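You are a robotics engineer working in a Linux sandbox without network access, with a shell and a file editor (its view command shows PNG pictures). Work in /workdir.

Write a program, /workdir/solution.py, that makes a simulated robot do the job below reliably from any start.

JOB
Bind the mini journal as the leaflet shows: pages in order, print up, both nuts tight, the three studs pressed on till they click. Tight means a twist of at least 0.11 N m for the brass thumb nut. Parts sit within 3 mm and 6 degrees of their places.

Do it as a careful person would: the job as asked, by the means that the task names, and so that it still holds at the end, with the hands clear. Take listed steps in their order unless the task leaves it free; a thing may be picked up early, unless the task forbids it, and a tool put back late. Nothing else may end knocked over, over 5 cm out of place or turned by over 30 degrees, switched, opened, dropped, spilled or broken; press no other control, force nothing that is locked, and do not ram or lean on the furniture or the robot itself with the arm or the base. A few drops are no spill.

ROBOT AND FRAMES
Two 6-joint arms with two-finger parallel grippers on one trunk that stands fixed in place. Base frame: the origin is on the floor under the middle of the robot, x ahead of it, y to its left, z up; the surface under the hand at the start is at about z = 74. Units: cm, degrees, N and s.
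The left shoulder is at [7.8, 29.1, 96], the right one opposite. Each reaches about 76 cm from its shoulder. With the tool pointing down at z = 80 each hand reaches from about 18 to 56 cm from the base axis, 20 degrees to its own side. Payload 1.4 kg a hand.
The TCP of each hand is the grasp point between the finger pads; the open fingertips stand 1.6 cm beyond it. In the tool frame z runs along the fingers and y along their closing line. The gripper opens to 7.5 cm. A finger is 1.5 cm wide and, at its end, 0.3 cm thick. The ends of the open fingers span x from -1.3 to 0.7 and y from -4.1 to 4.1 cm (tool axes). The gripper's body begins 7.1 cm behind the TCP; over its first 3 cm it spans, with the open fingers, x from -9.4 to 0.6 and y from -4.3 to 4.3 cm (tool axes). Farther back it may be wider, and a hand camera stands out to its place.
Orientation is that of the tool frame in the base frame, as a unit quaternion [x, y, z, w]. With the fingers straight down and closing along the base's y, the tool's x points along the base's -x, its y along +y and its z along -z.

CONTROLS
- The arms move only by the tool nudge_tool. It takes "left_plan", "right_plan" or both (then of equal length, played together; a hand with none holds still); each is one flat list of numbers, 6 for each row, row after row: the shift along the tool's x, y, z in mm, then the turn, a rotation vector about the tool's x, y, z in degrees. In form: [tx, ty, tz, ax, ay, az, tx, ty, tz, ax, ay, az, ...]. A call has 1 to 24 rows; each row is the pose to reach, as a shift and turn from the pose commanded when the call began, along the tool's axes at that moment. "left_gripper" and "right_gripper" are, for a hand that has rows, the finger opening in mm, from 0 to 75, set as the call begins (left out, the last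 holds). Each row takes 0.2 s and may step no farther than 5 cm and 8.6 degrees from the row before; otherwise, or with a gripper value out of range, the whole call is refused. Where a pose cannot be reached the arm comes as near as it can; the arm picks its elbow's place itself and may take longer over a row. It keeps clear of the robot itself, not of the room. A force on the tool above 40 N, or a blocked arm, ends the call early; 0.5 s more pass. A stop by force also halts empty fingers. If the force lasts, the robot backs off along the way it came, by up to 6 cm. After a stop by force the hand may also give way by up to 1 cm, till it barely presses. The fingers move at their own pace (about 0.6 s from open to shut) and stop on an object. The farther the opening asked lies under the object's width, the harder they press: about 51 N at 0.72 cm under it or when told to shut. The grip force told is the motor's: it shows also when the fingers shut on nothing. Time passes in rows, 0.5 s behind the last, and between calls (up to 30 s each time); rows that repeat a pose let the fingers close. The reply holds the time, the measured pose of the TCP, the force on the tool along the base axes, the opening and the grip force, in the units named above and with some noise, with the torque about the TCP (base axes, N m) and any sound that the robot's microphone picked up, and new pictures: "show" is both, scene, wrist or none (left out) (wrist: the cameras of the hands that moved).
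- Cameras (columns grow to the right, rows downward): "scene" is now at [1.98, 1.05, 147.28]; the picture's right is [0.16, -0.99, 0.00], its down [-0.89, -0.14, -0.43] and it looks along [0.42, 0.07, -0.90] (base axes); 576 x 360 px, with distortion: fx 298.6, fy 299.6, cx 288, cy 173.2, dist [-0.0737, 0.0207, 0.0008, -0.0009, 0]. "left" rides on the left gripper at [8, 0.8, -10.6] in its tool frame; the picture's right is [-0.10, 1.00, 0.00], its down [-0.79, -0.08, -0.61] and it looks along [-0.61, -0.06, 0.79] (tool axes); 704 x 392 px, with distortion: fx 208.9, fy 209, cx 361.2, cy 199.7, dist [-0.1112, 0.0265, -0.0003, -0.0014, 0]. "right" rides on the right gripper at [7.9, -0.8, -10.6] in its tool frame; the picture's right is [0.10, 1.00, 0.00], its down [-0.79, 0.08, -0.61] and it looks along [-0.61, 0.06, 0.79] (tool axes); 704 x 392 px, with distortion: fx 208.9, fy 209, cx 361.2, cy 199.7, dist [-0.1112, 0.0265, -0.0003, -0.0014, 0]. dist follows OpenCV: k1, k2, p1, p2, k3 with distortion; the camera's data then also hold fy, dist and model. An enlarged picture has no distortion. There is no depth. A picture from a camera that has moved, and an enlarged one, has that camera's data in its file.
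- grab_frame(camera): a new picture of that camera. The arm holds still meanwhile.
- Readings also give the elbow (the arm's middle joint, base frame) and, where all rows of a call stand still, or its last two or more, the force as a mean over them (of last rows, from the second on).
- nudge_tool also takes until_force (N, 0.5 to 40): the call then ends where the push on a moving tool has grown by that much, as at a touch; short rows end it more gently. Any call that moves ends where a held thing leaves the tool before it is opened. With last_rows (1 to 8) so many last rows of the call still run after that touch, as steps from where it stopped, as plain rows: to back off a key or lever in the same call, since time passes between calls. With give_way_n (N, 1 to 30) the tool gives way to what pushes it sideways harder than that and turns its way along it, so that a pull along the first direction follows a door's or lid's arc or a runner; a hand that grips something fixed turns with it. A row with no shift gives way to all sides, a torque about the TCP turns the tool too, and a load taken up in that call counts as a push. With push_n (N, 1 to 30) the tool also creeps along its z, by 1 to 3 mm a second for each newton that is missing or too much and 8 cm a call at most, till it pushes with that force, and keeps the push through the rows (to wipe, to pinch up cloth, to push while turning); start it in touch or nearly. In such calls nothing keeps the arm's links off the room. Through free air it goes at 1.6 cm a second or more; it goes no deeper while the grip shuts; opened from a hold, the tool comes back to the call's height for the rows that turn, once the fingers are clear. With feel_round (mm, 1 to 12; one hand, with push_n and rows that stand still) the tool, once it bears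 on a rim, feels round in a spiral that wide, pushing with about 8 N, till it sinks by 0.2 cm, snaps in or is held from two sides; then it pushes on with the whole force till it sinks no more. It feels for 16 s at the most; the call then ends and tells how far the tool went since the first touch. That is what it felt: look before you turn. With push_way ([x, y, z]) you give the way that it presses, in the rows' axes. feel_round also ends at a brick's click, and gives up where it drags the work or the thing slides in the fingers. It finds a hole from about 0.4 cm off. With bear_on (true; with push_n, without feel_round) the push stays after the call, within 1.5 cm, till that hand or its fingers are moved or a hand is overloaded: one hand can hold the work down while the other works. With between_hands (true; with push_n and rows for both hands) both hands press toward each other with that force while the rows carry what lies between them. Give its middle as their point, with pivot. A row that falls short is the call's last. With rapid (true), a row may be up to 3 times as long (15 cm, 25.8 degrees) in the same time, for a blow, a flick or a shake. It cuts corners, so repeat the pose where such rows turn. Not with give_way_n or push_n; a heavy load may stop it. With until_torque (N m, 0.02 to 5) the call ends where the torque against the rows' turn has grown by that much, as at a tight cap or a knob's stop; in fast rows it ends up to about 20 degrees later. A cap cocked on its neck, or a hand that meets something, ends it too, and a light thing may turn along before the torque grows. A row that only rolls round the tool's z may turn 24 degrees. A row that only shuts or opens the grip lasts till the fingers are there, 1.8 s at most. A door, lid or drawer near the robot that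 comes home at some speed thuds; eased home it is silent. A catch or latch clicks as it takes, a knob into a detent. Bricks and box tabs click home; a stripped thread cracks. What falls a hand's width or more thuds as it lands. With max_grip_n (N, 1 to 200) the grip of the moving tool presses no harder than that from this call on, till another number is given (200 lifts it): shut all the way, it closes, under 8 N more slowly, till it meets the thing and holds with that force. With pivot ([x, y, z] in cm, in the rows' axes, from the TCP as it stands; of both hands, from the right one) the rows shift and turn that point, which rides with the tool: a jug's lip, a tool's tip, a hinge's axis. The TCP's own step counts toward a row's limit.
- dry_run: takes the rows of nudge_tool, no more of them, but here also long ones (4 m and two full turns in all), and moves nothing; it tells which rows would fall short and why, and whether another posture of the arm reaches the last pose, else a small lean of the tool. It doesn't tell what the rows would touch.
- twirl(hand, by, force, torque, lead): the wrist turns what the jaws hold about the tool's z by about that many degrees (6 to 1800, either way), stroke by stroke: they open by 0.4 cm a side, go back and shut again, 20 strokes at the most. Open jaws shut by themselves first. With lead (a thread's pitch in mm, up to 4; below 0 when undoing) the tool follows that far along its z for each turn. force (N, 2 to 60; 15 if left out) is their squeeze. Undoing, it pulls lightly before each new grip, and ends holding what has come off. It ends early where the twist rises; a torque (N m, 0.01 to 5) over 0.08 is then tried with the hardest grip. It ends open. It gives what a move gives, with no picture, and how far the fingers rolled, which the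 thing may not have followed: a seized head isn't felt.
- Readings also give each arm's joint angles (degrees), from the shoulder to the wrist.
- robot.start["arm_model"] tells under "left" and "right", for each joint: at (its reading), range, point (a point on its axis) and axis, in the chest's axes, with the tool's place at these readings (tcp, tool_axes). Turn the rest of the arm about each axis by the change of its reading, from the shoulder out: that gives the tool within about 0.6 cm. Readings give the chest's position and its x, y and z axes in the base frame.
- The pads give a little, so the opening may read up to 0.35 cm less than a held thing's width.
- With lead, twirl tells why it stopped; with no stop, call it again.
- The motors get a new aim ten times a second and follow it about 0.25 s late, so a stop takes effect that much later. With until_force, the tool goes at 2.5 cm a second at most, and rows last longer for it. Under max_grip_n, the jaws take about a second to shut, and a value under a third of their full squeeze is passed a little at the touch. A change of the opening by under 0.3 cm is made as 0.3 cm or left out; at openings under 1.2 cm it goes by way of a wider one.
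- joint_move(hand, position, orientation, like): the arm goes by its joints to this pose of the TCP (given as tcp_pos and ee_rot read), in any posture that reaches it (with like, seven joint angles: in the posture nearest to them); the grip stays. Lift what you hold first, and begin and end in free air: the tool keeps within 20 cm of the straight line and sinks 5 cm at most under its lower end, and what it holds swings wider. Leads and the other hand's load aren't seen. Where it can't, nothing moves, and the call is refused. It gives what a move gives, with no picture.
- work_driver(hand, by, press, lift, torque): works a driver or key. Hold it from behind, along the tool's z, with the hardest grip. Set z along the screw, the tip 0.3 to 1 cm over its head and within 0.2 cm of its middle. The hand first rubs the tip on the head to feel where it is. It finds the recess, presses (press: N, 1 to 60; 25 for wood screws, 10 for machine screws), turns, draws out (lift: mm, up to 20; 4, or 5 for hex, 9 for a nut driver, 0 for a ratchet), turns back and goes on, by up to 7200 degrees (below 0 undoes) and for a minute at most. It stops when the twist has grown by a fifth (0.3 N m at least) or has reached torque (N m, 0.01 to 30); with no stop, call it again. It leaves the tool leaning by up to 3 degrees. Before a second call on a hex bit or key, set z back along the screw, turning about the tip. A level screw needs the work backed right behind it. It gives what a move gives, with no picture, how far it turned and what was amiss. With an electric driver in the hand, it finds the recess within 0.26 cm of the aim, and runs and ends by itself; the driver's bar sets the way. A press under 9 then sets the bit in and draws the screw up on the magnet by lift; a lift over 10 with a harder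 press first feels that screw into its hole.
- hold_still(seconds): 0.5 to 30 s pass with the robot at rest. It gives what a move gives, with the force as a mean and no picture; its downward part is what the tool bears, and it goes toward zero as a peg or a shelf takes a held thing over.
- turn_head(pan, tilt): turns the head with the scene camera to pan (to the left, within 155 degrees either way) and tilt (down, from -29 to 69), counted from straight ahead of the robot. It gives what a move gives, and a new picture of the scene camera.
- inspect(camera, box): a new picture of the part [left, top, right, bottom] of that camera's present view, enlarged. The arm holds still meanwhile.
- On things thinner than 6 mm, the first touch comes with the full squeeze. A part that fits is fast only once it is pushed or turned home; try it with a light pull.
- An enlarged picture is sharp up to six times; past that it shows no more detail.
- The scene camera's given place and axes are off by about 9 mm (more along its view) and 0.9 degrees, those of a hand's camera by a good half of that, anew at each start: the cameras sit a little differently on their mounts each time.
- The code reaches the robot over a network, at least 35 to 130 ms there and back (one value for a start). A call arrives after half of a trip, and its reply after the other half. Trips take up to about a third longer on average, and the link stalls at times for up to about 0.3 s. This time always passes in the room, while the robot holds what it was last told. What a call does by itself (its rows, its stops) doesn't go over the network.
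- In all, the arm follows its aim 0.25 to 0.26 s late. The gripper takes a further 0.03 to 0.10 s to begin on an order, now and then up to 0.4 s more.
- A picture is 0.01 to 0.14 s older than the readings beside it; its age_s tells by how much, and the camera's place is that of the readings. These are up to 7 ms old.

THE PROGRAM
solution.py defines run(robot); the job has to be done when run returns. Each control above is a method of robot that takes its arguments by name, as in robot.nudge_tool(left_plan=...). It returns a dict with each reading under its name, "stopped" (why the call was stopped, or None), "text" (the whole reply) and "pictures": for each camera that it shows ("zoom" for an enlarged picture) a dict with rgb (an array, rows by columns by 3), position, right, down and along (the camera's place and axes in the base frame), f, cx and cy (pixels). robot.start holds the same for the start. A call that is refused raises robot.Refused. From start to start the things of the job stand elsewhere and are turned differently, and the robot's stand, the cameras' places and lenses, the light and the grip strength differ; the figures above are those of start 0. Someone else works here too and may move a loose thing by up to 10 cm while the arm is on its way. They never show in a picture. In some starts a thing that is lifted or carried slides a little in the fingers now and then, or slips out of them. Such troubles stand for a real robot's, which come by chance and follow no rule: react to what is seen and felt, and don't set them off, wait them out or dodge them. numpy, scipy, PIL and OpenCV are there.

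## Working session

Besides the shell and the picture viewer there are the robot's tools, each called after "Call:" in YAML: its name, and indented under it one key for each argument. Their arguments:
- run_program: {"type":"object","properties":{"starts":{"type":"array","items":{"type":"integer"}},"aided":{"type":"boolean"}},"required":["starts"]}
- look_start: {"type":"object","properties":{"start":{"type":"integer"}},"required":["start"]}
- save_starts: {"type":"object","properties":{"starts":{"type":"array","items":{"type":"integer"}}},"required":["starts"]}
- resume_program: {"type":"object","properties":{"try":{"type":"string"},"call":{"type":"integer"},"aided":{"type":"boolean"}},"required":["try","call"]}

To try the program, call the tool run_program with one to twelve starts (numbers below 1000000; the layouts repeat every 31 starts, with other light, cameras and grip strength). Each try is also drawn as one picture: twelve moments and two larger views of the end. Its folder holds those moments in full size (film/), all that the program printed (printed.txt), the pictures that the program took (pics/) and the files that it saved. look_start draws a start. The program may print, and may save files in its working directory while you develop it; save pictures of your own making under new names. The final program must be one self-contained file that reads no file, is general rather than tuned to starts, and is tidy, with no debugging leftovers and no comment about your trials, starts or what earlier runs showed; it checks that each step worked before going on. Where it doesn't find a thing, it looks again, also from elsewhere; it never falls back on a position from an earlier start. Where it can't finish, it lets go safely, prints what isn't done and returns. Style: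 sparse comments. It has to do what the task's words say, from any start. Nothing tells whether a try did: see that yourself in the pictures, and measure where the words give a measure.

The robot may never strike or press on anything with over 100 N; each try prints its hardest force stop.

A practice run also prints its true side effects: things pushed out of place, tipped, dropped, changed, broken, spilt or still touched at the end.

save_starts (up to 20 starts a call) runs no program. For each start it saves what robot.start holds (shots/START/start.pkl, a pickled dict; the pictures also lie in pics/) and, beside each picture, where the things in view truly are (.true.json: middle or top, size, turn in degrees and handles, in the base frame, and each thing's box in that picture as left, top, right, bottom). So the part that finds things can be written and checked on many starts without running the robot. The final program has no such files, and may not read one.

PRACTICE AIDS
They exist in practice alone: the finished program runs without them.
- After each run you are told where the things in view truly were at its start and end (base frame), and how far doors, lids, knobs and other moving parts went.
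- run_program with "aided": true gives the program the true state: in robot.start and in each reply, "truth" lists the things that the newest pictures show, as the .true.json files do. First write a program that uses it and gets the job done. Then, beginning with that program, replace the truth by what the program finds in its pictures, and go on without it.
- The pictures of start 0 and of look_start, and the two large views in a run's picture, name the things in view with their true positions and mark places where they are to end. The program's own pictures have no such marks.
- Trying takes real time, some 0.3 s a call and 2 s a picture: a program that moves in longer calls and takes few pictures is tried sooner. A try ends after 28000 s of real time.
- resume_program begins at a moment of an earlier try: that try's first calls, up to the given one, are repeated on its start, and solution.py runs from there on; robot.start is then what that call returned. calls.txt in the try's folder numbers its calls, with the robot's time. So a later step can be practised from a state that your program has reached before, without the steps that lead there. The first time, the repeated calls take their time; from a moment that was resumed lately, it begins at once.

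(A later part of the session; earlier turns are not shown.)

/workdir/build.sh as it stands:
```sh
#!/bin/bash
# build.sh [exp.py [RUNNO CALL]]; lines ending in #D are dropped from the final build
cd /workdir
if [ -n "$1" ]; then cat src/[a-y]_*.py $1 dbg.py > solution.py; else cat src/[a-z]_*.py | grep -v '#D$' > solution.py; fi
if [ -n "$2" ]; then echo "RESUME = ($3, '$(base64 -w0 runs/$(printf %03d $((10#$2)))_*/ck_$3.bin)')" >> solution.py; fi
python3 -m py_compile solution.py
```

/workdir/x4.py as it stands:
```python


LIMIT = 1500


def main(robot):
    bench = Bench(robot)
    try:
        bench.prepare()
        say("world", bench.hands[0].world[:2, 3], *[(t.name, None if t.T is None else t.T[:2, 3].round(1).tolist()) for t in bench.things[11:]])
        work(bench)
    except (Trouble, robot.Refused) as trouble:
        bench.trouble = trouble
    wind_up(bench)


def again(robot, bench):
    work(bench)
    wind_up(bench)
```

```bash
cd /workdir && cat src/d_things.py
```

```text
def tones(rgb, grey):
    return np.log((rgb + 8) / (grey + 8))


def circle(radius, z, count=40):
    a = np.arange(count) * 2 * np.pi / count
    return np.c_[radius * np.cos(a), radius * np.sin(a), np.full(count, z)]


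def edges_near(view, uv, out, span, like=None, plain=0.0):
    """The edges within span pixels of uv along out, and their weights.

    With like, those where it falls count fully, and other strong ones by plain.
    """
    k = np.arange(-2 * span - 6, 2 * span + 7) / 2
    beside = np.array([[-1.3], [0], [1.3]]) * (out[:, ::-1] * [1, -1])[:, None, None]
    profile = view.sample(uv[:, None, None] + k[:, None, None] * out[:, None, None] + beside).mean(2)
    rise = norm(profile[:, 8:-4] - profile[:, 4:-8], axis=2) / view.grey.mean()
    score = np.sqrt(rise) * np.exp(-0.5 * (k[6:-6] / span) ** 2)
    if like is None:
        score *= 0.5 * (rise > 0.06)
    else:
        likes = like(profile)
        score *= np.maximum(likes[:, :-12], plain * (rise > 0.1)) * (1.02 - likes[:, 12:])
    score = score[:, 1:-1] * (rise[:, 1:-1] >= rise[:, :-2]) * (rise[:, 1:-1] > rise[:, 2:])
    rows, i = np.arange(len(uv)), score.argmax(1)
    before, peak, after = rise[rows, i], rise[rows, i + 1], rise[rows, i + 2]
    offset = k[i + 7] + 0.25 * (before - after) / np.minimum(before - 2 * peak + after, -1e-9)
    weight = np.minimum(score[rows, i] / 0.25, 1) * (score[rows, i] > 0.04) * view.inside(uv, span + 4)
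    return uv + (offset * (weight > 0))[:, None] * out, weight


class Thing:
    """Something whose pose T is fitted to its edges in pictures.

    Its marks are, for each piece of edge: its point, how that may swell, the number of its edge,
    the way out of it in the picture, and the pixel and weight of the edge found there.
    In the fingers it may shift and turn by slip, and the share hidden of its edges doesn't show.
    """

    T = view = None
    refuted, failed, astray, certain = (), (), False, False

    def fit(self, views, prior, sigma, start=None):
        """The pose, and the share of its edges that the pictures bear out."""
        T = prior if start is None else start
        for reach, noise, give in ((0.4, 3.5, 0.2), (0.3, 2.0, 0.2), (0.18, 1.1, 0.6), (0.11, 0.6, 1), (0.09, 0.5, 1)):
            spans = [int(np.clip(reach * view.f[0] / norm(T[:3, 3] - view.T[:3, 3]), 3, 25)) for view in views]
            marks = [self.marks(view, T, span, reach < 0.15) for view, span in zip(views, spans)]
            edge, weight = (np.concatenate([m[i] for m in marks]) for i in (2, 5))
            swells = np.ones(marks[0][1].shape[2])

            def misses(step):
                pose = moved(T, step[:6])
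                return np.concatenate([((view.project(carry(pose, points + swell @ step[6:])) - found) * out).sum(1)
                                       for view, (points, swell, _, out, found, _) in zip(views, marks)]) / noise

            step = best_step(misses, 0.7 * weight, np.r_[gap(T, prior), 0 * swells], np.r_[sigma, give * swells])
            good = (np.abs(misses(step)) < 2.8) & (weight > 0)
            T = moved(T, step[:6])
        counts = np.bincount(edge, minlength=6)
        self.shares = np.where(counts > 0, np.bincount(edge, good, 6) / np.maximum(counts, 1), np.nan)
        return T, self.sureness()

    def find(self, views, prior, sigma, *wider, hidden=0.0):
        """The pose within sigma of prior or, where the pictures speak against that, within a wider spread.

        hidden is the share of its edges that isn't expected to show.
        """
        T, sureness = self.fit(views, prior, sigma)
        for spread in wider:
            strained = norm(gap(T, prior) / sigma) > 4.5
            if sureness < 0.85 * (1 - hidden) or strained:
                fits = [self.fit(views, prior, spread, start) for start in [T] + self.search(views, prior, spread)]
                best = max(fits, key=lambda fit: fit[1])
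                if strained or best[1] > sureness + 0.07:
                    (T, sureness), sigma = best, spread
        self.sure = sureness
        if sureness < self.least_sure * (1 - hidden):
            raise Trouble(f"the {self.name} isn't where it was expected")
        return T


class Sheet(Thing):
    """A page, the cover or the strip. Its frame lies in the middle of its top, y toward the spine."""

    least_sure, slip, hidden = 0.45, [0.15, 0.3, 0.4, 3, 6, 3], 0.0

    def __init__(self, name, width, length, colour, thickness=0.16, margin=0.9):
        self.name, self.width, self.length, self.thickness = name, width, length, thickness
        self.colour, self.spare = np.array(colour), 0.04
        self.holes = np.array([[x, width / 2 - margin, 0] for x in (-POST_X, POST_X)])
        self.shell = np.array([[x * length / 2, y * width / 2, 0] for x in (-1, 1) for y in (-1, 1)])
        xs = np.linspace(0.4 - length / 2, length / 2 - 0.4, 30)
        ys = np.linspace(0.35 - width / 2, width / 2 - 0.35, int(3 * width) + 2)
        edges = [(np.array([[x, s * width / 2, 0] for x in xs]), np.tile([0, s, 0], (len(xs), 1))) for s in (-1, 1)]
        edges += [(np.array([[s * length / 2, y, 0] for y in ys]), np.tile([s, 0, 0], (len(ys), 1))) for s in (-1, 1)]
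        edges += [(hole + circle(0.3, 0, 16), -circle(1, 0, 16)) for hole in self.holes]
        self.points, self.normals = (np.vstack(a) for a in zip(*edges))
        self.edge = np.concatenate([[i] * len(e[0]) for i, e in enumerate(edges)])
        sides, along = np.eye(6)[self.edge, :4], np.where(self.edge < 2, *(self.points[:, :2] / self.shell[-1, :2]).T)
        vague = 0.025 if thickness < 0.2 else 0.06
        self.swell = self.normals[:, :, None] * np.c_[vague * sides, vague / 2 * sides * along[:, None], 0.03 * (self.edge > 3)][:, None]
        self.face = np.array([[x, y, 0] for x in 0.9 * xs for y in np.linspace(-0.3, 0.3, 5) * width])
        self.underside = np.vstack([self.face, self.points]) - thickness * UP

    def like(self, tone, colour=None):
        """How well tones match its colour, from 0 to 1, with allowance for shade."""
        colour = self.colour if colour is None else colour
        light = tone.mean(-1) - colour.mean()
        vivid = norm(colour - colour.mean())
        hue = norm(tone - colour - light[..., None], axis=-1) / (0.05 + 0.25 * vivid)
        return np.exp(-0.5 * hue ** 2 - 0.5 * (light / (np.where(light < 0, 0.5, 0.2) + 0.6 * vivid)) ** 2)

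    def marks(self, view, T, span, fine):
        seen = tones(view.sample(view.project(carry(T, self.face))), view.grey)
        seen = np.median(seen - seen.mean(1, keepdims=True), 0) + np.percentile(seen.mean(1), 75)
        colour = seen if self.like(seen) > 0.3 else self.colour
        points, normals = carry(T, self.points), self.normals @ T[:3, :3].T
        uv = view.project(points)
        out = unit(view.project(points + 0.02 * np.cross(T[:3, 2], normals)) - uv)[:, ::-1] * [1, -1]
        out *= np.sign((out * (view.project(points + 0.02 * normals) - uv)).sum(1, keepdims=True))
        found = edges_near(view, uv, out, span, lambda rgb: self.like(tones(rgb, view.grey), colour))
        return self.points, self.swell, self.edge, out, *found

    def matcher(self, views):
        """A function that tells, for steps from a pose, how well its outline there frames its colour, to that reach."""
        likes = [cv2.GaussianBlur(self.like(tones(view.rgb, view.grey)).astype(np.float32), (0, 0), 1.5) for view in views]

        def match(T, steps, reach):
            depth = np.where(self.edge < 4, min(reach, self.width / 3), min(reach, 0.25))[:, None] * self.normals
            local = np.vstack([(self.points - depth)[::2], (self.points + depth)[::2], self.face[::7]]) @ T[:3, :3].T
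            points = np.einsum("nij,kj->nki", turn(steps[:, 3:]), local) + T[:3, 3] + steps[:, None, :3]
            seen = np.mean([view.sample(view.project(points), like) for view, like in zip(views, likes)], axis=0)
            inner, outer, face = (part.mean(1) for part in np.split(seen, np.array([1, 2]) * len(depth[::2]), axis=1))
            return inner - outer + max(reach - 0.5, 0) * (face - outer)

        return match

    def home_in(self, match, T, spread):
        """Scatters poses about T, ever closer about those that match best."""
        random, mean, spread = np.random.default_rng(0), np.zeros(6), np.array(spread, float)
        for reach in (0.7, 0.55, 0.4, 0.3, 0.2, 0.14):
            steps = mean + spread * random.standard_normal((600, 6))
            best = steps[np.argsort(-match(T, steps, reach))[:25]]
            mean, spread = best.mean(0), 0.15 * spread + best.std(0)
        return moved(T, best[0])

    def search(self, views, T, spread):
        T = self.home_in(self.matcher(views), T, spread)
        return [T @ frame([x, 0, 0]) for x in (0, -0.3, 0.3)]

    def size_up(self, views, place, others):
        """Finds how it lies, flat or leaning, within some 10 cm of place."""
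        match, fits, start = self.matcher(views), [], frame(place * [1, 1, 0])
        steps = np.random.default_rng(0).standard_normal((8000, 6)) * [5, 5, 0, 22, 14, 22]
        below = np.einsum("nij,kj->nki", turn(steps[:, 3:]), self.underside[::7]) + start[:3, 3] + steps[:, None, :3]
        steps[:, 2] = (surface(below.reshape(-1, 3) + TABLE_Z * UP, others).reshape(len(steps), -1) - below[..., 2]).max(1)
        scores = match(start, steps, 1.0)
        for _ in range(6):
            step = steps[scores.argmax()]
            scores[norm((steps - step) / [2, 2, 2, 25, 15, 20], axis=1) < 1.3] = -9
            T = self.home_in(match, self.home_in(match, moved(start, step), [1, 1, 1, 15, 10, 12]), [0.4, 0.4, 0.4, 6, 3, 3])
            for pose in (T, T @ frame([0, 0, 0], turn([0, 0, 180]))):
                pose, sureness = self.fit(views, pose, [0.5, 0.5, 0.5, 5, 5, 5])
                fits.append((sureness + match(pose, np.zeros((1, 6)), 0.3)[0] + 0.04 * pose[0, 0], sureness, pose))
        self.fits = sorted(fits, key=lambda fit: -fit[0])  #D
        score, sureness, T = max(fits, key=lambda fit: fit[0])
        if score < 0.8 or sureness < self.least_sure:
            raise Trouble(f"the {self.name} isn't where it was expected")
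        return T

    def sureness(self):
        return self.shares.mean()

    def spot(self, views, others):
        """How well, up to about 1, and where its colour best fills its outline. Places on the jig count less."""
        xs, ys, spots = lattice(*BENCH, 0.25)
        near = lattice([-7, -7], [7, 7], 0.25)[2]
        half, best, pose = self.shell[-1, :2], 0, None
        places = [(RAIL_Z, 1.6 * ~within(spots, JIG_HALF + [1.5, 0.5])), (BOARD_Z + 1, 0.55 * within(spots, JIG_HALF + 7))]
        for view, (level, weight) in itertools.product(views, places):
            for place in self.refuted:
                weight = weight * np.where(norm(spots - place[:2], axis=-1) < 6, 0.4, 1)
            plan = view.plan(level, xs, ys)
            like = (weight * self.like(tones(plan, view.grey))).astype(np.float32)
            for yaw in range(-90, 90, 6):
                local = near @ turn([0, 0, yaw])[:2, :2]
                inside, around = within(local, half - 0.1), within(local, half + 1.2) & ~within(local, half + 0.3)
                score = cv2.filter2D(like, -1, inside / inside.sum(), borderType=cv2.BORDER_CONSTANT)
                score -= cv2.filter2D(like + ~plan.any(-1), -1, around / around.sum(), borderType=cv2.BORDER_REPLICATE)
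                i, j = np.unravel_index(score.argmax(), score.shape)
                if score[i, j] > best:
                    best, pose = score[i, j], frame([xs[i], ys[j], level + self.thickness], turn([0, 0, yaw]))
        return best, pose

    def top_at(self, points, margin=0.0):
        local = carry(inv(self.T), points)
        return within(local, self.shell[-1, :2] + margin) * (points[:, 2] - local[:, 2])


class Round(Thing):
    """A nut, stud, post or peg. Its frame lies in its middle, z along its axis toward its top.

    shape lists the rings (radius, z) that make its outline, lines the rings that show on its ends,
    bores the ends (z) that show a dark hole.
    """

    least_sure, slip, hidden = 0.4, [0.06, 0.06, 0.4, 2, 2, 2], 0.4

    def __init__(self, name, hue, shape, lines=(), bores=()):
        self.name, self.hue, self.bores = name, np.array(hue) - 1 / 3, bores
        self.lines = [*lines, *[(0.26, z) for z in bores]]
        self.shell = self.underside = np.vstack([circle(*ring) for ring in shape])
        self.radius, self.height = self.shell[:, 0].max(), np.ptp(self.shell[:, 2])
        self.width = 2 * self.radius
        self.waist = np.linspace(*[z for radius, z in shape if radius == self.radius], 9)[:, None] * UP
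        self.clicked = False

    def like(self, rgb, grey, faintest=0.3):
        """How well pixels match its hue, from 0 to 1, whatever their brightness."""
        c = rgb / grey
        c = (c - c.mean(-1, keepdims=True)) / (c.sum(-1, keepdims=True) + 0.15)
        share = c @ self.hue / (self.hue @ self.hue)
        off = norm(c - share[..., None] * self.hue, axis=-1) / norm(self.hue) / np.maximum(share, 0.3)
        return np.clip((share - faintest) / 0.33, 0, 1) * np.exp(-(off / 0.4) ** 4)

    def blob(self, rgb, grey, radius, faintest=0.28):
        """Its hue against the background's, with the glare and the holes within; radius is its own in pixels."""
        small, large = (cv2.getStructuringElement(cv2.MORPH_ELLIPSE, (2 * int(k * radius) + 1,) * 2) for k in (0.5, 1.7))
        like, light = self.like(rgb, grey, faintest).astype(np.float32), rgb.mean(-1) + 1
        behind = cv2.morphologyEx(like, cv2.MORPH_OPEN, large)
        like = (like - behind) / np.maximum(1 - behind, 0.4)
        glare = light / np.maximum(cv2.morphologyEx(light, cv2.MORPH_OPEN, large), 1.3 * grey.mean())
        glare = np.clip(6 * (glare - 1.25), 0, 1).astype(np.float32) * cv2.dilate(like, small, iterations=3)
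        return cv2.morphologyEx(np.maximum(like, glare * (rgb.max(-1) > 225)), cv2.MORPH_CLOSE, small)

    def outline(self, view, T, count=60):
        """Points on the part of its outline that is in sight, and the ways out of it in the picture."""
        uv = view.project(carry(T, self.shell))
        hull = cv2.convexHull(uv.astype(np.float32), returnPoints=False)[:, 0]
        hull = np.r_[hull, hull[0]]
        sides = np.diff(uv[hull], axis=0)
        run = np.r_[0, np.cumsum(norm(sides, axis=1))]
        at = (np.arange(count) + 0.5) / count * run[-1]
        points = np.stack([np.interp(at, run, c) for c in self.shell[hull].T], 1)
        shown = in_sight(view, carry(T, points))
        shown |= shown.sum() < 15
        return points[shown], unit(sides[np.searchsorted(run, at) - 1][shown, ::-1] * [1, -1])

    def marks(self, view, T, span, fine):
        points, out = self.outline(view, T)
        found = edges_near(view, view.project(carry(T, points)), out, span, lambda rgb: self.like(rgb, view.grey), 0.3)
        marks, eye = [(points, np.zeros(len(out), int), out, *found)], unit(carry(inv(T), view.T[:3, 3]))
        for i, (radius, z) in enumerate(self.lines, 1):
            points = circle(radius, z, int(16 + 20 * radius))
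            if fine and eye[2] * np.sign(z) > 0.25 and in_sight(view, carry(T, points)).mean() > 0.6:
                uv = view.project(carry(T, points))
                out = unit((np.roll(uv, 1, 0) - np.roll(uv, -1, 0))[:, ::-1] * [1, -1])
                found, weight = edges_near(view, uv, out, max(span // 2, 2))
                marks.append((points, np.full(len(out), i), out, found, weight * in_sight(view, carry(T, points))))
        points, *rest = (np.concatenate(a) for a in zip(*marks))
        return points, points[:, :, None] * 0.03, *rest

    def sureness(self):
        return self.shares[0]

    def matcher(self, view, place):
        """A function that shifts a pose near place, level and within reach, to where its outline best holds the blob.

        It also gives how well that is, in areas of its end.
        """
        scale = 14 * norm(place - view.T[:3, 3]) / view.f[0] / self.radius
        corner = view.project(place) - 60 / scale
        M = np.c_[scale * np.eye(2), -scale * corner]
        crop = cv2.warpAffine(cv2.GaussianBlur(view.rgb, (0, 0), 0.4 / scale), M, (120, 120))
        votes = 2 * self.blob(crop, view.grey, 14) - 1

        def match(T, reach):
            mask = np.zeros((120, 120), np.uint8)
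            uv = (view.project(carry(T, self.outline(view, T)[0])) - corner) * scale
            cv2.fillConvexPoly(mask, np.round(16 * uv).astype(np.int32), 1, shift=4)
            n = int(14 * reach / self.radius)
            score = cv2.matchTemplate(np.pad(votes, n, constant_values=-1), mask.astype(np.float32), cv2.TM_CCORR)
            shift = np.array(np.unravel_index(score.argmax(), score.shape))[::-1] - n
            return frame(view.on_level(view.project(T[:3, 3]) + shift / scale, T[2, 3]), T[:3, :3]), score.max() / 616

        return match

    def search(self, views, T, spread):
        return [self.matcher(views[0], T[:3, 3])(T, 3 * spread[0])[0]]

    def bore_shows(self, view, T):
        """Above 0 where the holes that face the camera are seen dark, below 0 where they are missing."""
        eye, shows = unit(carry(inv(T), view.T[:3, 3])), 0
        for z in self.bores:
            hole, face = carry(T, circle(0.12, z)), carry(T, circle(0.45, z))
            dark, light = (np.median(view.sample(view.project(ring)).max(-1)) for ring in (hole, face))
            facing = np.clip(eye[2] * np.sign(z) / 0.2 - 0.7, 0, 1) * in_sight(view, hole).mean()
            shows += facing * np.clip(0.7 - dark / (light + 5), -0.3, 0.3)
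        return shows

    def size_up(self, views, place, others):
        """Finds how it lies near place: upright, upside down, leaning or on its side, and on what."""
        matchers = [self.matcher(view, place) for view in views]
        pixel, fits = views[-1].project(matchers[-1](frame(place), 2.2)[0][:3, 3]), []
        lies = [(0, 0), (180, 0), *itertools.product((45, 90, 135), range(0, 360, 30))]
        for level, (tipped, way) in itertools.product({TABLE_Z, MAT_Z, *surface(place + circle(1, 0, 6), others)}, lies):
            R = turn([0, 0, way]) @ turn([0, tipped, 0])
            T = matchers[-1](frame(views[-1].on_level(pixel, level - (self.shell @ R[2]).min()), R), 0.6)[0]
            under = surface(T[:3, 3] + circle(0.8 if tipped % 90 else 0.35, 0, 6), others)
            if np.abs(under - level).min() > 0.05 or (tipped % 90 and np.ptp(under) < 0.3):
                continue
            give, poses, score = 12 if tipped % 180 else 0.1, [], 0
            for view, match in zip(views, matchers):
                pose, sureness = self.fit([view], T, [0.4, 0.4, 0.02 + give / 80, give, give, give], match(T, 0.4)[0])
                score += match(pose, 0)[1] + self.bore_shows(view, pose) + sureness + 0.7 * np.nansum(self.shares[1:] - 0.55)
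                poses.append(pose[:3, 2:])
            odd = 0.1 * (tipped > 0) + 0.2 * (12 < tilt(pose) % 90 < 78) + abs(headroom(carry(pose, self.shell), others, margin=-0.2))
            fits.append((score / len(views) - odd - 0.6 * norm(np.ptp(poses, axis=0)), sureness, pose))
        self.fits = sorted(fits, key=lambda fit: -fit[0])  #D
        score, sureness, T = max(fits, key=lambda fit: fit[0], default=(0, 0, None))
        if score < 0.5 or sureness < self.least_sure:
            raise Trouble(f"the {self.name} isn't where it was expected")
        self.certain = all(rival < score - 0.6 for rival, _, pose in fits if pose[:3, 2] @ T[:3, 2] < 0.9)
        return T

    def spot(self, views, others):
        """How well, up to 1, and where a disc of its hue stands out best. Places behind known things count less."""
        xs, ys, spots = lattice(*BENCH, 0.15)
        away = norm(lattice([-2.4, -2.4], [2.4, 2.4], 0.15)[2], axis=-1)
        disc, ring = away < self.radius, np.abs(away - self.radius - 0.9) < 0.4
        best, pose = 0, None
        for view in views:
            plan = view.plan(MAT_Z + 0.6, xs, ys)
            blob = self.blob(plan, view.grey, self.radius / 0.15, 0.18)
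            rays = np.dstack([spots, np.full(blob.shape, MAT_Z + 0.6)])[blob > 0] - view.T[:3, 3]
            for z in (75.0, 75.6, 77, 78, 80):
                at = view.T[:3, 3] + rays * (z - view.T[2, 3]) / rays[:, 2:]
                known = surface(at, others) >= z if z == 75.0 else known | (surface(at, others) >= z)
            blob[blob > 0] *= np.where(known, 0.45, 1)
            score = cv2.filter2D(blob, -1, disc / disc.sum()) - 2 * cv2.filter2D(blob + ~plan.any(-1), -1, ring / ring.sum())
            score *= within(spots - BENCH.mean(0), np.ptp(BENCH, axis=0) / 2 - 2)
            for place in [*self.refuted, *(other.T[:3, 3] for other in others if isinstance(other, Round))]:
                score *= 1 - 0.7 * (norm(spots - place[:2], axis=-1) < 1.5)
            i, j = np.unravel_index(score.argmax(), score.shape)
            if score[i, j] > best:
                pixel = view.project([xs[i], ys[j], MAT_Z + 0.6])
                places = [view.on_level(pixel, level + self.height / 2) for level in (MAT_Z, TABLE_Z)]
                best, pose = score[i, j], frame(places[0] if within(places[0], MAT_HALF) else places[1])
        return best, pose

    def top_at(self, points, margin=0.0):
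        return (norm(points[:, :2] - self.T[:2, 3], axis=1) < self.radius + 0.1 + margin) * carry(self.T, self.shell)[:, 2].max()


BRASS = (0.52, 0.37, 0.11)
POST = Round("post", BRASS, [(0.25, -0.5), (0.25, 0.35), (0.15, 0.5)], [(0.15, 0.5)])
PEG = Round("peg", BRASS, [(0.22, -0.18), (0.22, 0.09), (0.15, 0.18)], [(0.15, 0.18)])


def binding_order():
    """As the leaflet shows; the colours are logarithms against the mat's grey."""
    return [Sheet("red page", 5.6, 11.0, (0.57, -0.30, -0.45)),
            Sheet("yellow page", 5.45, 10.44, (0.72, 0.59, -0.28)),
            Sheet("blue page", 5.6, 11.0, (-0.18, 0.15, 0.53)),
            Sheet("brown page", 5.53, 10.63, (0.32, -0.01, -0.42), thickness=0.3),
            Sheet("pink page", 5.6, 11.0, (0.72, 0.35, 0.43)),
            Sheet("green page", 5.4, 10.2, (0.01, 0.38, -0.17)),
            Sheet("orange page", 5.56, 10.83, (0.69, 0.23, -0.53)),
            Sheet("purple page", 5.46, 10.45, (0.24, -0.12, 0.32)),
            Sheet("teal page", 5.6, 11.0, (-0.47, 0.21, 0.24)),
            Sheet("cover", 5.75, 11.15, (0.73, 0.69, 0.57), thickness=0.24, margin=0.97),
            Sheet("spine strip", 1.8, 11.2, (-0.38, -0.56, -0.66))]


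def nuts():
    shape = [(0.68, -0.7), (0.89, -0.2), (0.89, 0.7)]
    return [Round(f"{place} nut", BRASS, shape, shape[::2], [-0.7, 0.7]) for place in ("near", "far")]


def studs():
    """From the near peg to the far one, as the leaflet shows."""
    kinds = [("blue stud", 0.75, (0.22, 0.28, 0.5)), ("green stud", 0.85, (0.21, 0.49, 0.3)), ("red stud", 0.95, (0.61, 0.22, 0.17))]
    return [Round(name, hue, [(r - 0.05, -0.45), (r, -0.4), (r, 0.33), (r - 0.12, 0.45)], [(r - 0.22, 0.45)], [-0.45])
            for name, r, hue in kinds]
```

```bash
cd /workdir && cat src/i_sheets.py; (timeout 500 python3 t34.py 2>&1 | tail -5) & (timeout 500 python3 t36.py 4 13 0 2>&1 | tail -20); wait
```

```text
LANE_X, LOW, HIGH = -13.5, 79.2, 83.1


def rail_stops(bench, sheet):
    """Free places on the rails, the nearest to the jig first."""
    spots = lattice(*np.outer([-1, 1], sheet.shell[-1, :2] + [0.6, 2.2]), 0.5)[2].reshape(-1, 2)
    spots, others = np.c_[spots, np.full(len(spots), 0.2)], bench.others(sheet)
    places = [frame([x, side * y, RAIL_Z + sheet.thickness]) for y in np.arange(10.5 + sheet.width / 2, 35 - sheet.width / 2, 1.5)
              for x in (-7.5, 7.5) for side in (-1, 1)]
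    return [T for T in places if (ground(carry(T, sheet.shell * [0.5, 1, 1])) == RAIL_Z).all()
            and max(other.top_at(carry(T, spots)).max() for other in others) == 0]


def lying_under(bench, sheet):
    """The loose sheets that it lies on."""
    points = carry(sheet.T, sheet.underside)
    return [other for other in bench.others(sheet) if isinstance(other, Sheet) and other not in bench.done
            and (np.abs(other.top_at(points) - points[:, 2]) < 0.12).mean() > 0.3]


def sheet_grip(bench, sheet, source, target):
    """The cost, hand and grip of the easiest way to carry a sheet. Leaning and a stretched arm cost precision."""
    best, others = (np.inf, None, None), bench.others(sheet)
    fingers = finger_points(*sheet.width + np.array([-0.2, 0.9, 1.9]))
    for lean, shift in itertools.product([*range(0, 50, 5), -10, -20], (0, -1.5, 1.5, -2.5, 2.5)):
        cost = abs(lean) / 10 + shift ** 2 / 3
        if cost >= best[0]:
            continue
        room = headroom(carry(source @ pinch(lean, 0, -sheet.thickness, shift), fingers), others)
        grip = pinch(lean, 0, -sheet.thickness - np.clip(room, 0, 0.3), shift)
        for hand in bench.hands if room > -0.13 else ():
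            bend = hand.elbow(target @ grip)
            total = cost + easing(bend) + 2 * (room < 0.4) + 20 * max(-room - 0.04, 0)
            if bend > 25 and total < best[0] and headroom(carry(source @ grip, hand.body), others) > 0.3:
                if all(hand.elbow(raised(T @ grip, up)) > 26 for T, up in ((source, 0), (source, 4), (target, 3))):
                    best = total, hand, grip
    return best


def sheet_route(bench, sheet, seat):
    """The hand, if any, the grip and, where the sheet is better taken anew on the way, a stop on the rails."""
    cost, hand, grip = sheet_grip(bench, sheet, sheet.T, seat)
    cost += 20 * bool(lying_under(bench, sheet))
    best, stops = (cost - 0.6, hand, grip, None), rail_stops(bench, sheet) if cost > 2.7 else []
    for stop in stops[::1 + 2 * (len(stops) // 20)]:
        onward = sheet_grip(bench, sheet, stop, seat)[0]
        if onward < best[0]:
            cost, hand, grip = sheet_grip(bench, sheet, sheet.T, stop)
            if onward + 0.1 * cost < best[0]:
                best = onward + 0.1 * cost, hand, grip, stop
    say("==", sheet.name, best[0], *(["no way"] if best[1] is None else [best[1].side, "lean", tilt(best[2] @ frame([0, 0, 0], DOWN)), best[2][:3, 3], None if best[3] is None else best[3][:2, 3]]))  #D
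    return best[1:]


def overlook_sheet(bench, sheet):
    """Looks from two sides for a sheet that fell or was moved."""
    place, views = np.r_[sheet.T[:2, 3], RAIL_Z], []
    sheet.T, sheet.astray, sheet.refuted = None, False, (*sheet.refuted, place)
    bench.use(bench.nearest_hand(place))
    for side in (-6, 6):
        bench.cross(bench.vantage(place + [0, side, 13]), opening=7.5)
        views.append(bench.hand.look(place + circle(11, 0, 8)))
    sheet.T, sheet.refuted = sheet.size_up(views, place, bench.others(sheet)), ()
    say("   found", sheet.T[:3, 3], angles(sheet.T[:3, :3]), [round(float(f[0]), 2) for f in sheet.fits[:4]], sheet.fits[0][1], bench.robot.truth(sheet.name.replace("cover", "rose")))  #D


def see_lying(bench, sheet):
    """Measures the sheet's pose. Gives how far it is from where it was thought to be."""
    before, sheet.astray = sheet.T, True
    views = bench.see(sheet, before)
    T = sheet.find(views, before, [0.5, 0.5, 0.3, 3, 3, 4], [1.2, 1.2, 0.6, 5, 5, 8])
    say("   lying", T[:3, 3], angles(T[:3, :3]), sheet.sure, bench.support)  #D
    flat = frame(T[:3, 3], turn([0, 0, heading(T[:3, 0])]))
    room = headroom(carry(flat, sheet.underside), bench.others(sheet), margin=0)
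    flat[:3, 3] = views[0].on_level(views[0].project(T[:3, 3]), T[2, 3] - room)
    flat, sureness = sheet.fit(views, flat, [0.4, 0.4, 0.02, 0.1, 0.1, 3])
    say("   flat", room, sureness)  #D
    if abs(room) < 1.4 and tilt(T) < 10 and sureness > sheet.sure - (0.25 if abs(room) < 0.35 and tilt(T) < 3.5 else 0.14):
        T = flat
    sheet.T, sheet.astray = T, False
    return norm(gap(T, before) * [1, 1, 4, 0.2, 0.2, 0.1])


def take_sheet(bench, sheet, grip):
    """Pinches the sheet by its long edges, unless it doesn't lie as planned.

    Where it lies flush on something, the fingertips feel for that or, if that is a loose sheet, stay just above it.
    """
    hand, flush = bench.hand, lowest(grip) > -sheet.thickness - 0.1
    bench.cross(raised(sheet.T @ grip, 2.5), opening=sheet.width + 1.9)
    hand.sync()
    if see_lying(bench, sheet) > 1:
        return False
    hand.go(raised(sheet.T @ grip, 0.3 if flush else 0.1), pace=1.5)
    if see_lying(bench, sheet) > 1:
        return False
    if not flush:
        hand.settle(sheet.T @ grip, np.diag(1 / np.array([0.5, 0.25, 0.12, 1.2, 2, 1.5])))
    elif lying_under(bench, sheet):
        goal = raised(sheet.T @ grip, sheet.spare - sheet.thickness - lowest(grip))
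        hand.settle(goal, np.diag(1 / np.array([0.6, 0.4, 0.04, 0.5, 3, 2.5])), 16)
        say("   shallow", sheet.spare, gap(hand.pose, goal))  #D
        sheet.spare -= 0.05
    else:
        hand.settle(raised(sheet.T @ grip, 0.3), np.diag(1 / np.array([0.5, 0.25, 0.12, 0.5, 2, 1.5])))
        hand.lower(0.5)
        say("   touch", gap(hand.pose, sheet.T @ grip), hand.reply[hand.side + "_contact_force"])  #D
    bench.grasp(sheet, sheet.width, 12)
    T = bench.watch([0.3, 0.3, 0.04, 0.25, 0.25, 2], [0.5, 0.3, 0.2, 2, 3, 3])
    say("   took", hand.width, "depth", T[2, 3] - sheet.thickness - lowest(hand.pose))  #D
    return True


def check_left_behind(bench, sheet, other):
    """Sees that the other, on which the sheet lay, has stayed. If not, it came along and lies under it again."""
    bench.cross(bench.vantage(other.T[:3, 3] + 7 * UP), opening=7.5)
    try:
        see_lying(bench, other)
    except Trouble:
        say("   came along", other.name)  #D
        other.T = frame([*sheet.T[:2, 3], RAIL_Z + other.thickness], turn([0, 0, heading(sheet.T[:3, 0])]))
        sheet.T, sheet.spare, other.astray = raised(other.T, sheet.thickness), sheet.spare + 0.11, False


def way_in(sheet, T):
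    """The points by which a sheet comes from the jig's near end to above T, clear of the posts."""
    x, y = T[:2, 3]
    if not within(T[:3, 3], [12, 9]):
        return [(LANE_X, np.clip(y, -9.5, 9.5), LOW), (x, y, LOW)]
    lane = min(y, POST_Y - 0.6 - sheet.width / 2) if abs(y) < 3 else y
    return [(LANE_X, lane, HIGH), (x, lane, HIGH), (x, y, HIGH)]


def carry_sheet(bench, goal):
    """Takes the sheet to above goal, low and over the jig only lengthwise: a slip then leaves it print up."""
    hand, start = bench.hand, bench.hand.pose @ bench.hold
    out, home = way_in(bench.load, start)[::-1], way_in(bench.load, goal)
    points = [out[0], home[-1]] if out[-1] == home[0] and out[0][2] == LOW else out + home
    poses = [frame(point, (goal if i else start)[:3, :3]) @ inv(bench.hold) for i, point in enumerate(points)]
    poses = [raised(T, hand.trunk_lift(T)) for T in poses]
    kept = [T for T in poses[1:-1] if hand.elbow(T)]
    if len(kept) == len(poses) - 2:
        hand.go(*poses, slack=1.5)
    else:
        say("   no lane", [hand.elbow(T) for T in poses])  #D
        bench.cross(poses[-1])


def thread_sheet(bench, sheet, seat):
    """Puts the sheet's holes over the posts and lowers it onto the stack."""
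    hand, level = bench.hand, seat[2, 3] - sheet.thickness
    entry = raised(seat, POST_Z - 0.1 - level)
    for _ in range(4):
        bench.line_up(entry, sheet.holes, [0.08, 0.08, 0.22], 0.55)
        hand.lower(min((hand.pose @ bench.hold)[2, 3] - entry[2, 3] + 0.45, lowest(hand.pose) - level - 0.1))
        off = carry(bench.watch(hidden=0.25), sheet.holes) - carry(entry, sheet.holes)
        say("   dip", off.ravel(), hand.reply[hand.side + "_contact_force"])  #D
        if off[:, 2].max() < -0.15 and norm(off[:, :2], axis=1).max() < 0.22:
            break
        hand.go(raised(hand.pose, 1.3), pace=0.7)
        bench.watch([0.06, 0.04, 0.08, 0.5, 0.8, 0.5])
    else:
        raise Trouble(f"the {sheet.name} doesn't go onto the posts")
    drop = min(lowest(hand.pose), (hand.pose @ bench.hold)[2, 3] - sheet.thickness) - level - 0.15
    hand.go(moved(hand.pose, np.r_[-off.mean(0)[:2], -drop, 0, 0, 0]), pace=0.5, learn=False)
    bench.let_go(seat)


def rub(bench, point, level, ways):
    """Lays the shut fingertips on point, not under level, and draws them along the ways. Gives how high they end."""
    bench.closed_tips(point)
    hand = bench.hand
    hand.lower(lowest(hand.pose) - level + 0.15)
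    say("   rub", point, lowest(hand.pose) - level, hand.reply[hand.side + "_contact_force"])  #D
    start = hand.aim
    shares = np.linspace(0, 1, 5)[1:, None]
    steps = np.vstack([a + shares * (b - a) for a, b in zip(np.vstack([0 * UP, ways]), np.array(ways, float))])
    hand.send([moved(start, np.r_[step, 0, 0, 0]) for step in steps], give_way_n=30)
    if not np.any(ways[-1]):
        hand.lower(lowest(hand.pose) - level + 0.15)
    height = lowest(hand.pose) - level
    say("   rubbed", height, hand.reply[hand.side + "_contact_force"])  #D
    hand.go(raised(hand.pose, 4), slack=9, opening=7)
    return height


def rub_down(bench, sheet, seat):
    """Frees a sheet that hangs on the posts' ledges. Tells whether it was felt to lie on the stack."""
    ways = [(-0.6, -0.6, 0), (0.6, 0.6, 0), (-0.6, 0.6, 0), (0.6, -0.6, 0), (0, 0, 0)]
    return rub(bench, carry(sheet.T, sheet.holes.mean(0)), seat[2, 3], ways) < 0.12


def draw_out(bench, sheet):
    """Draws a sheet that can't be pinched down its slope or, where it lies flat, toward the near rails."""
    normal, middle = sheet.T[:3, 2], sheet.T[:3, 3]
    way = unit(normal * normal[2] - UP) if tilt(sheet.T) > 8 else unit(([-7.5, 18 * np.sign(middle[1]), 0] - middle) * [1, 1, 0])
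    point = middle - 0.25 * sheet.width * way
    rub(bench, point, point[2] - 0.15, [2.0 * way])


def on_posts(sheet, seat):
    holes = carry(sheet.T, sheet.holes)
    return norm((holes - carry(seat, sheet.holes))[:, :2], axis=1).max() < 0.28 and holes[:, 2].max() < POST_Z + 0.35


def see_laid(bench, sheet, seat):
    """How far above its seat the sheet is seen on the posts."""
    views, sheet.astray = bench.see(sheet, seat), True
    sheet.T = sheet.find(views, seat, [0.1, 0.1, 0.03, 0.3, 0.3, 1], [0.04, 0.04, 0.7, 6, 6, 0.6])
    sheet.astray = not on_posts(sheet, seat) or sheet.sure < 0.6
    bench.measure_posts(views[0])
    say("   laid", (carry(sheet.T, sheet.holes) - carry(seat, sheet.holes)).ravel(), angles(sheet.T[:3, :3]), sheet.sure, bench.support, bench.robot.truth(sheet.name.replace("cover", "rose")))  #D
    return np.inf if sheet.astray else carry(sheet.T, sheet.holes)[:, 2].max() - seat[2, 3]


def bind_sheet(bench, sheet):
    """One move toward binding the sheet. Tells whether it now lies on the stack."""
    seat = bench.board @ frame([0, POST_Y - sheet.holes[0, 1], bench.level(bench.sheets.index(sheet) + 1)])
    looked = sheet.astray
    if looked:
        overlook_sheet(bench, sheet)
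    if on_posts(sheet, seat):
        felt = rub_down(bench, sheet, seat)
        bound = see_laid(bench, sheet, seat) < (1.0 if seat[2, 3] > LEDGE_Z - 0.15 else 0.3) and felt
    else:
        hand, grip, stop = sheet_route(bench, sheet, seat)
        if hand is None:
            if looked:
                draw_out(bench, sheet)
            sheet.astray = True
            return False
        bench.use(hand)
        under = lying_under(bench, sheet)
        if not take_sheet(bench, sheet, grip):
            return False
        carry_sheet(bench, seat if stop is None else stop)
        if stop is not None:
            bench.set_down(stop @ inv(bench.hold))
            for other in under:
                check_left_behind(bench, sheet, other)
            return False
        thread_sheet(bench, sheet, seat)
        bound = see_laid(bench, sheet, seat) < 0.2 and seat[2, 3] < LEDGE_Z - 0.15
    if bound:
        sheet.T = seat
    return bound
0 ok  37_25 48 near nut true 90 lean 5 got 91 -175 [-0.01  0.06  0.1 ] 2.56 0.88 margin 1.49
0 ok  37_30 29 blue stud true 180 lean 5 got 180 -64 [-0.    0.    0.05] 1.94 0.83 margin 0.53
53 52.0 [[1.15 0.67 0.04]
 [1.47 0.69 0.43]
 [2.01 0.82 0.88]]
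layout 4 [37.5 -6.5]
  red st [-16.4  -1.9] t0: r l-15 y-55 b119 c3.6 w1.9+1.6 low-0.25 -> l-15 [  2. -14.] t0 | r l0 y-5 b100 c1.2 w1.9+1.6 low-0.25 -> seat c0.2 y83 x1.3
layout 13 [37.5 -1.5]
  red st [-16.   -6.8] t0: r l-15 y-44 b116 c3.6 w1.9+1.0 low-0.25 -> l-15 [  2. -18.] t0 | r l0 y-17 b98 c1.3 w1.9+1.6 low-0.25 -> seat c0.2 y88 x1.3
layout 0 [37.5  8.5]
  far nu [16.   5.4] t90: r l51 y47 b21 c7.4 w1.4+1.6 low0.25 -> l0 [ -2. -35.] t90 | r l-35 y-28 b78 c0.4 w1.8+1.6 low-0.50 -> l51 [-8. -8.] t4 | l l0 y360 b92 c0.5 w1.8+1.6 low-0.25 -> seat c0.0 y-29 x1.3 strokes l l14 150.0
  blue s [-14.  -39.7] t0: r l-5 y294 b150 c1.7 w1.5+1.6 low-0.25 -> l-5 [ -7. -10.] t0 | l l0 y373 b84 c1.2 w1.5+1.6 low-0.25 -> seat c0.0 y-39 x1.3
  red st [-15.9  -3.8] t82: r l-10 y-66 b91 c1.6 w1.9+1.6 low-0.25 -> l0 [ -2. -35.] t92 | r l-35 y-121 b140 c0.9 w1.9+1.6 low-0.50 -> l51 [-8. -8.] t4 | l l0 y360 b92 c1.2 w1.9+1.6 low-0.25 -> seat c0.1 y-48 x1.3
```

```bash
cd /workdir && ./build.sh x4.py && cp -r src src_045
```

```text
(no output)
```

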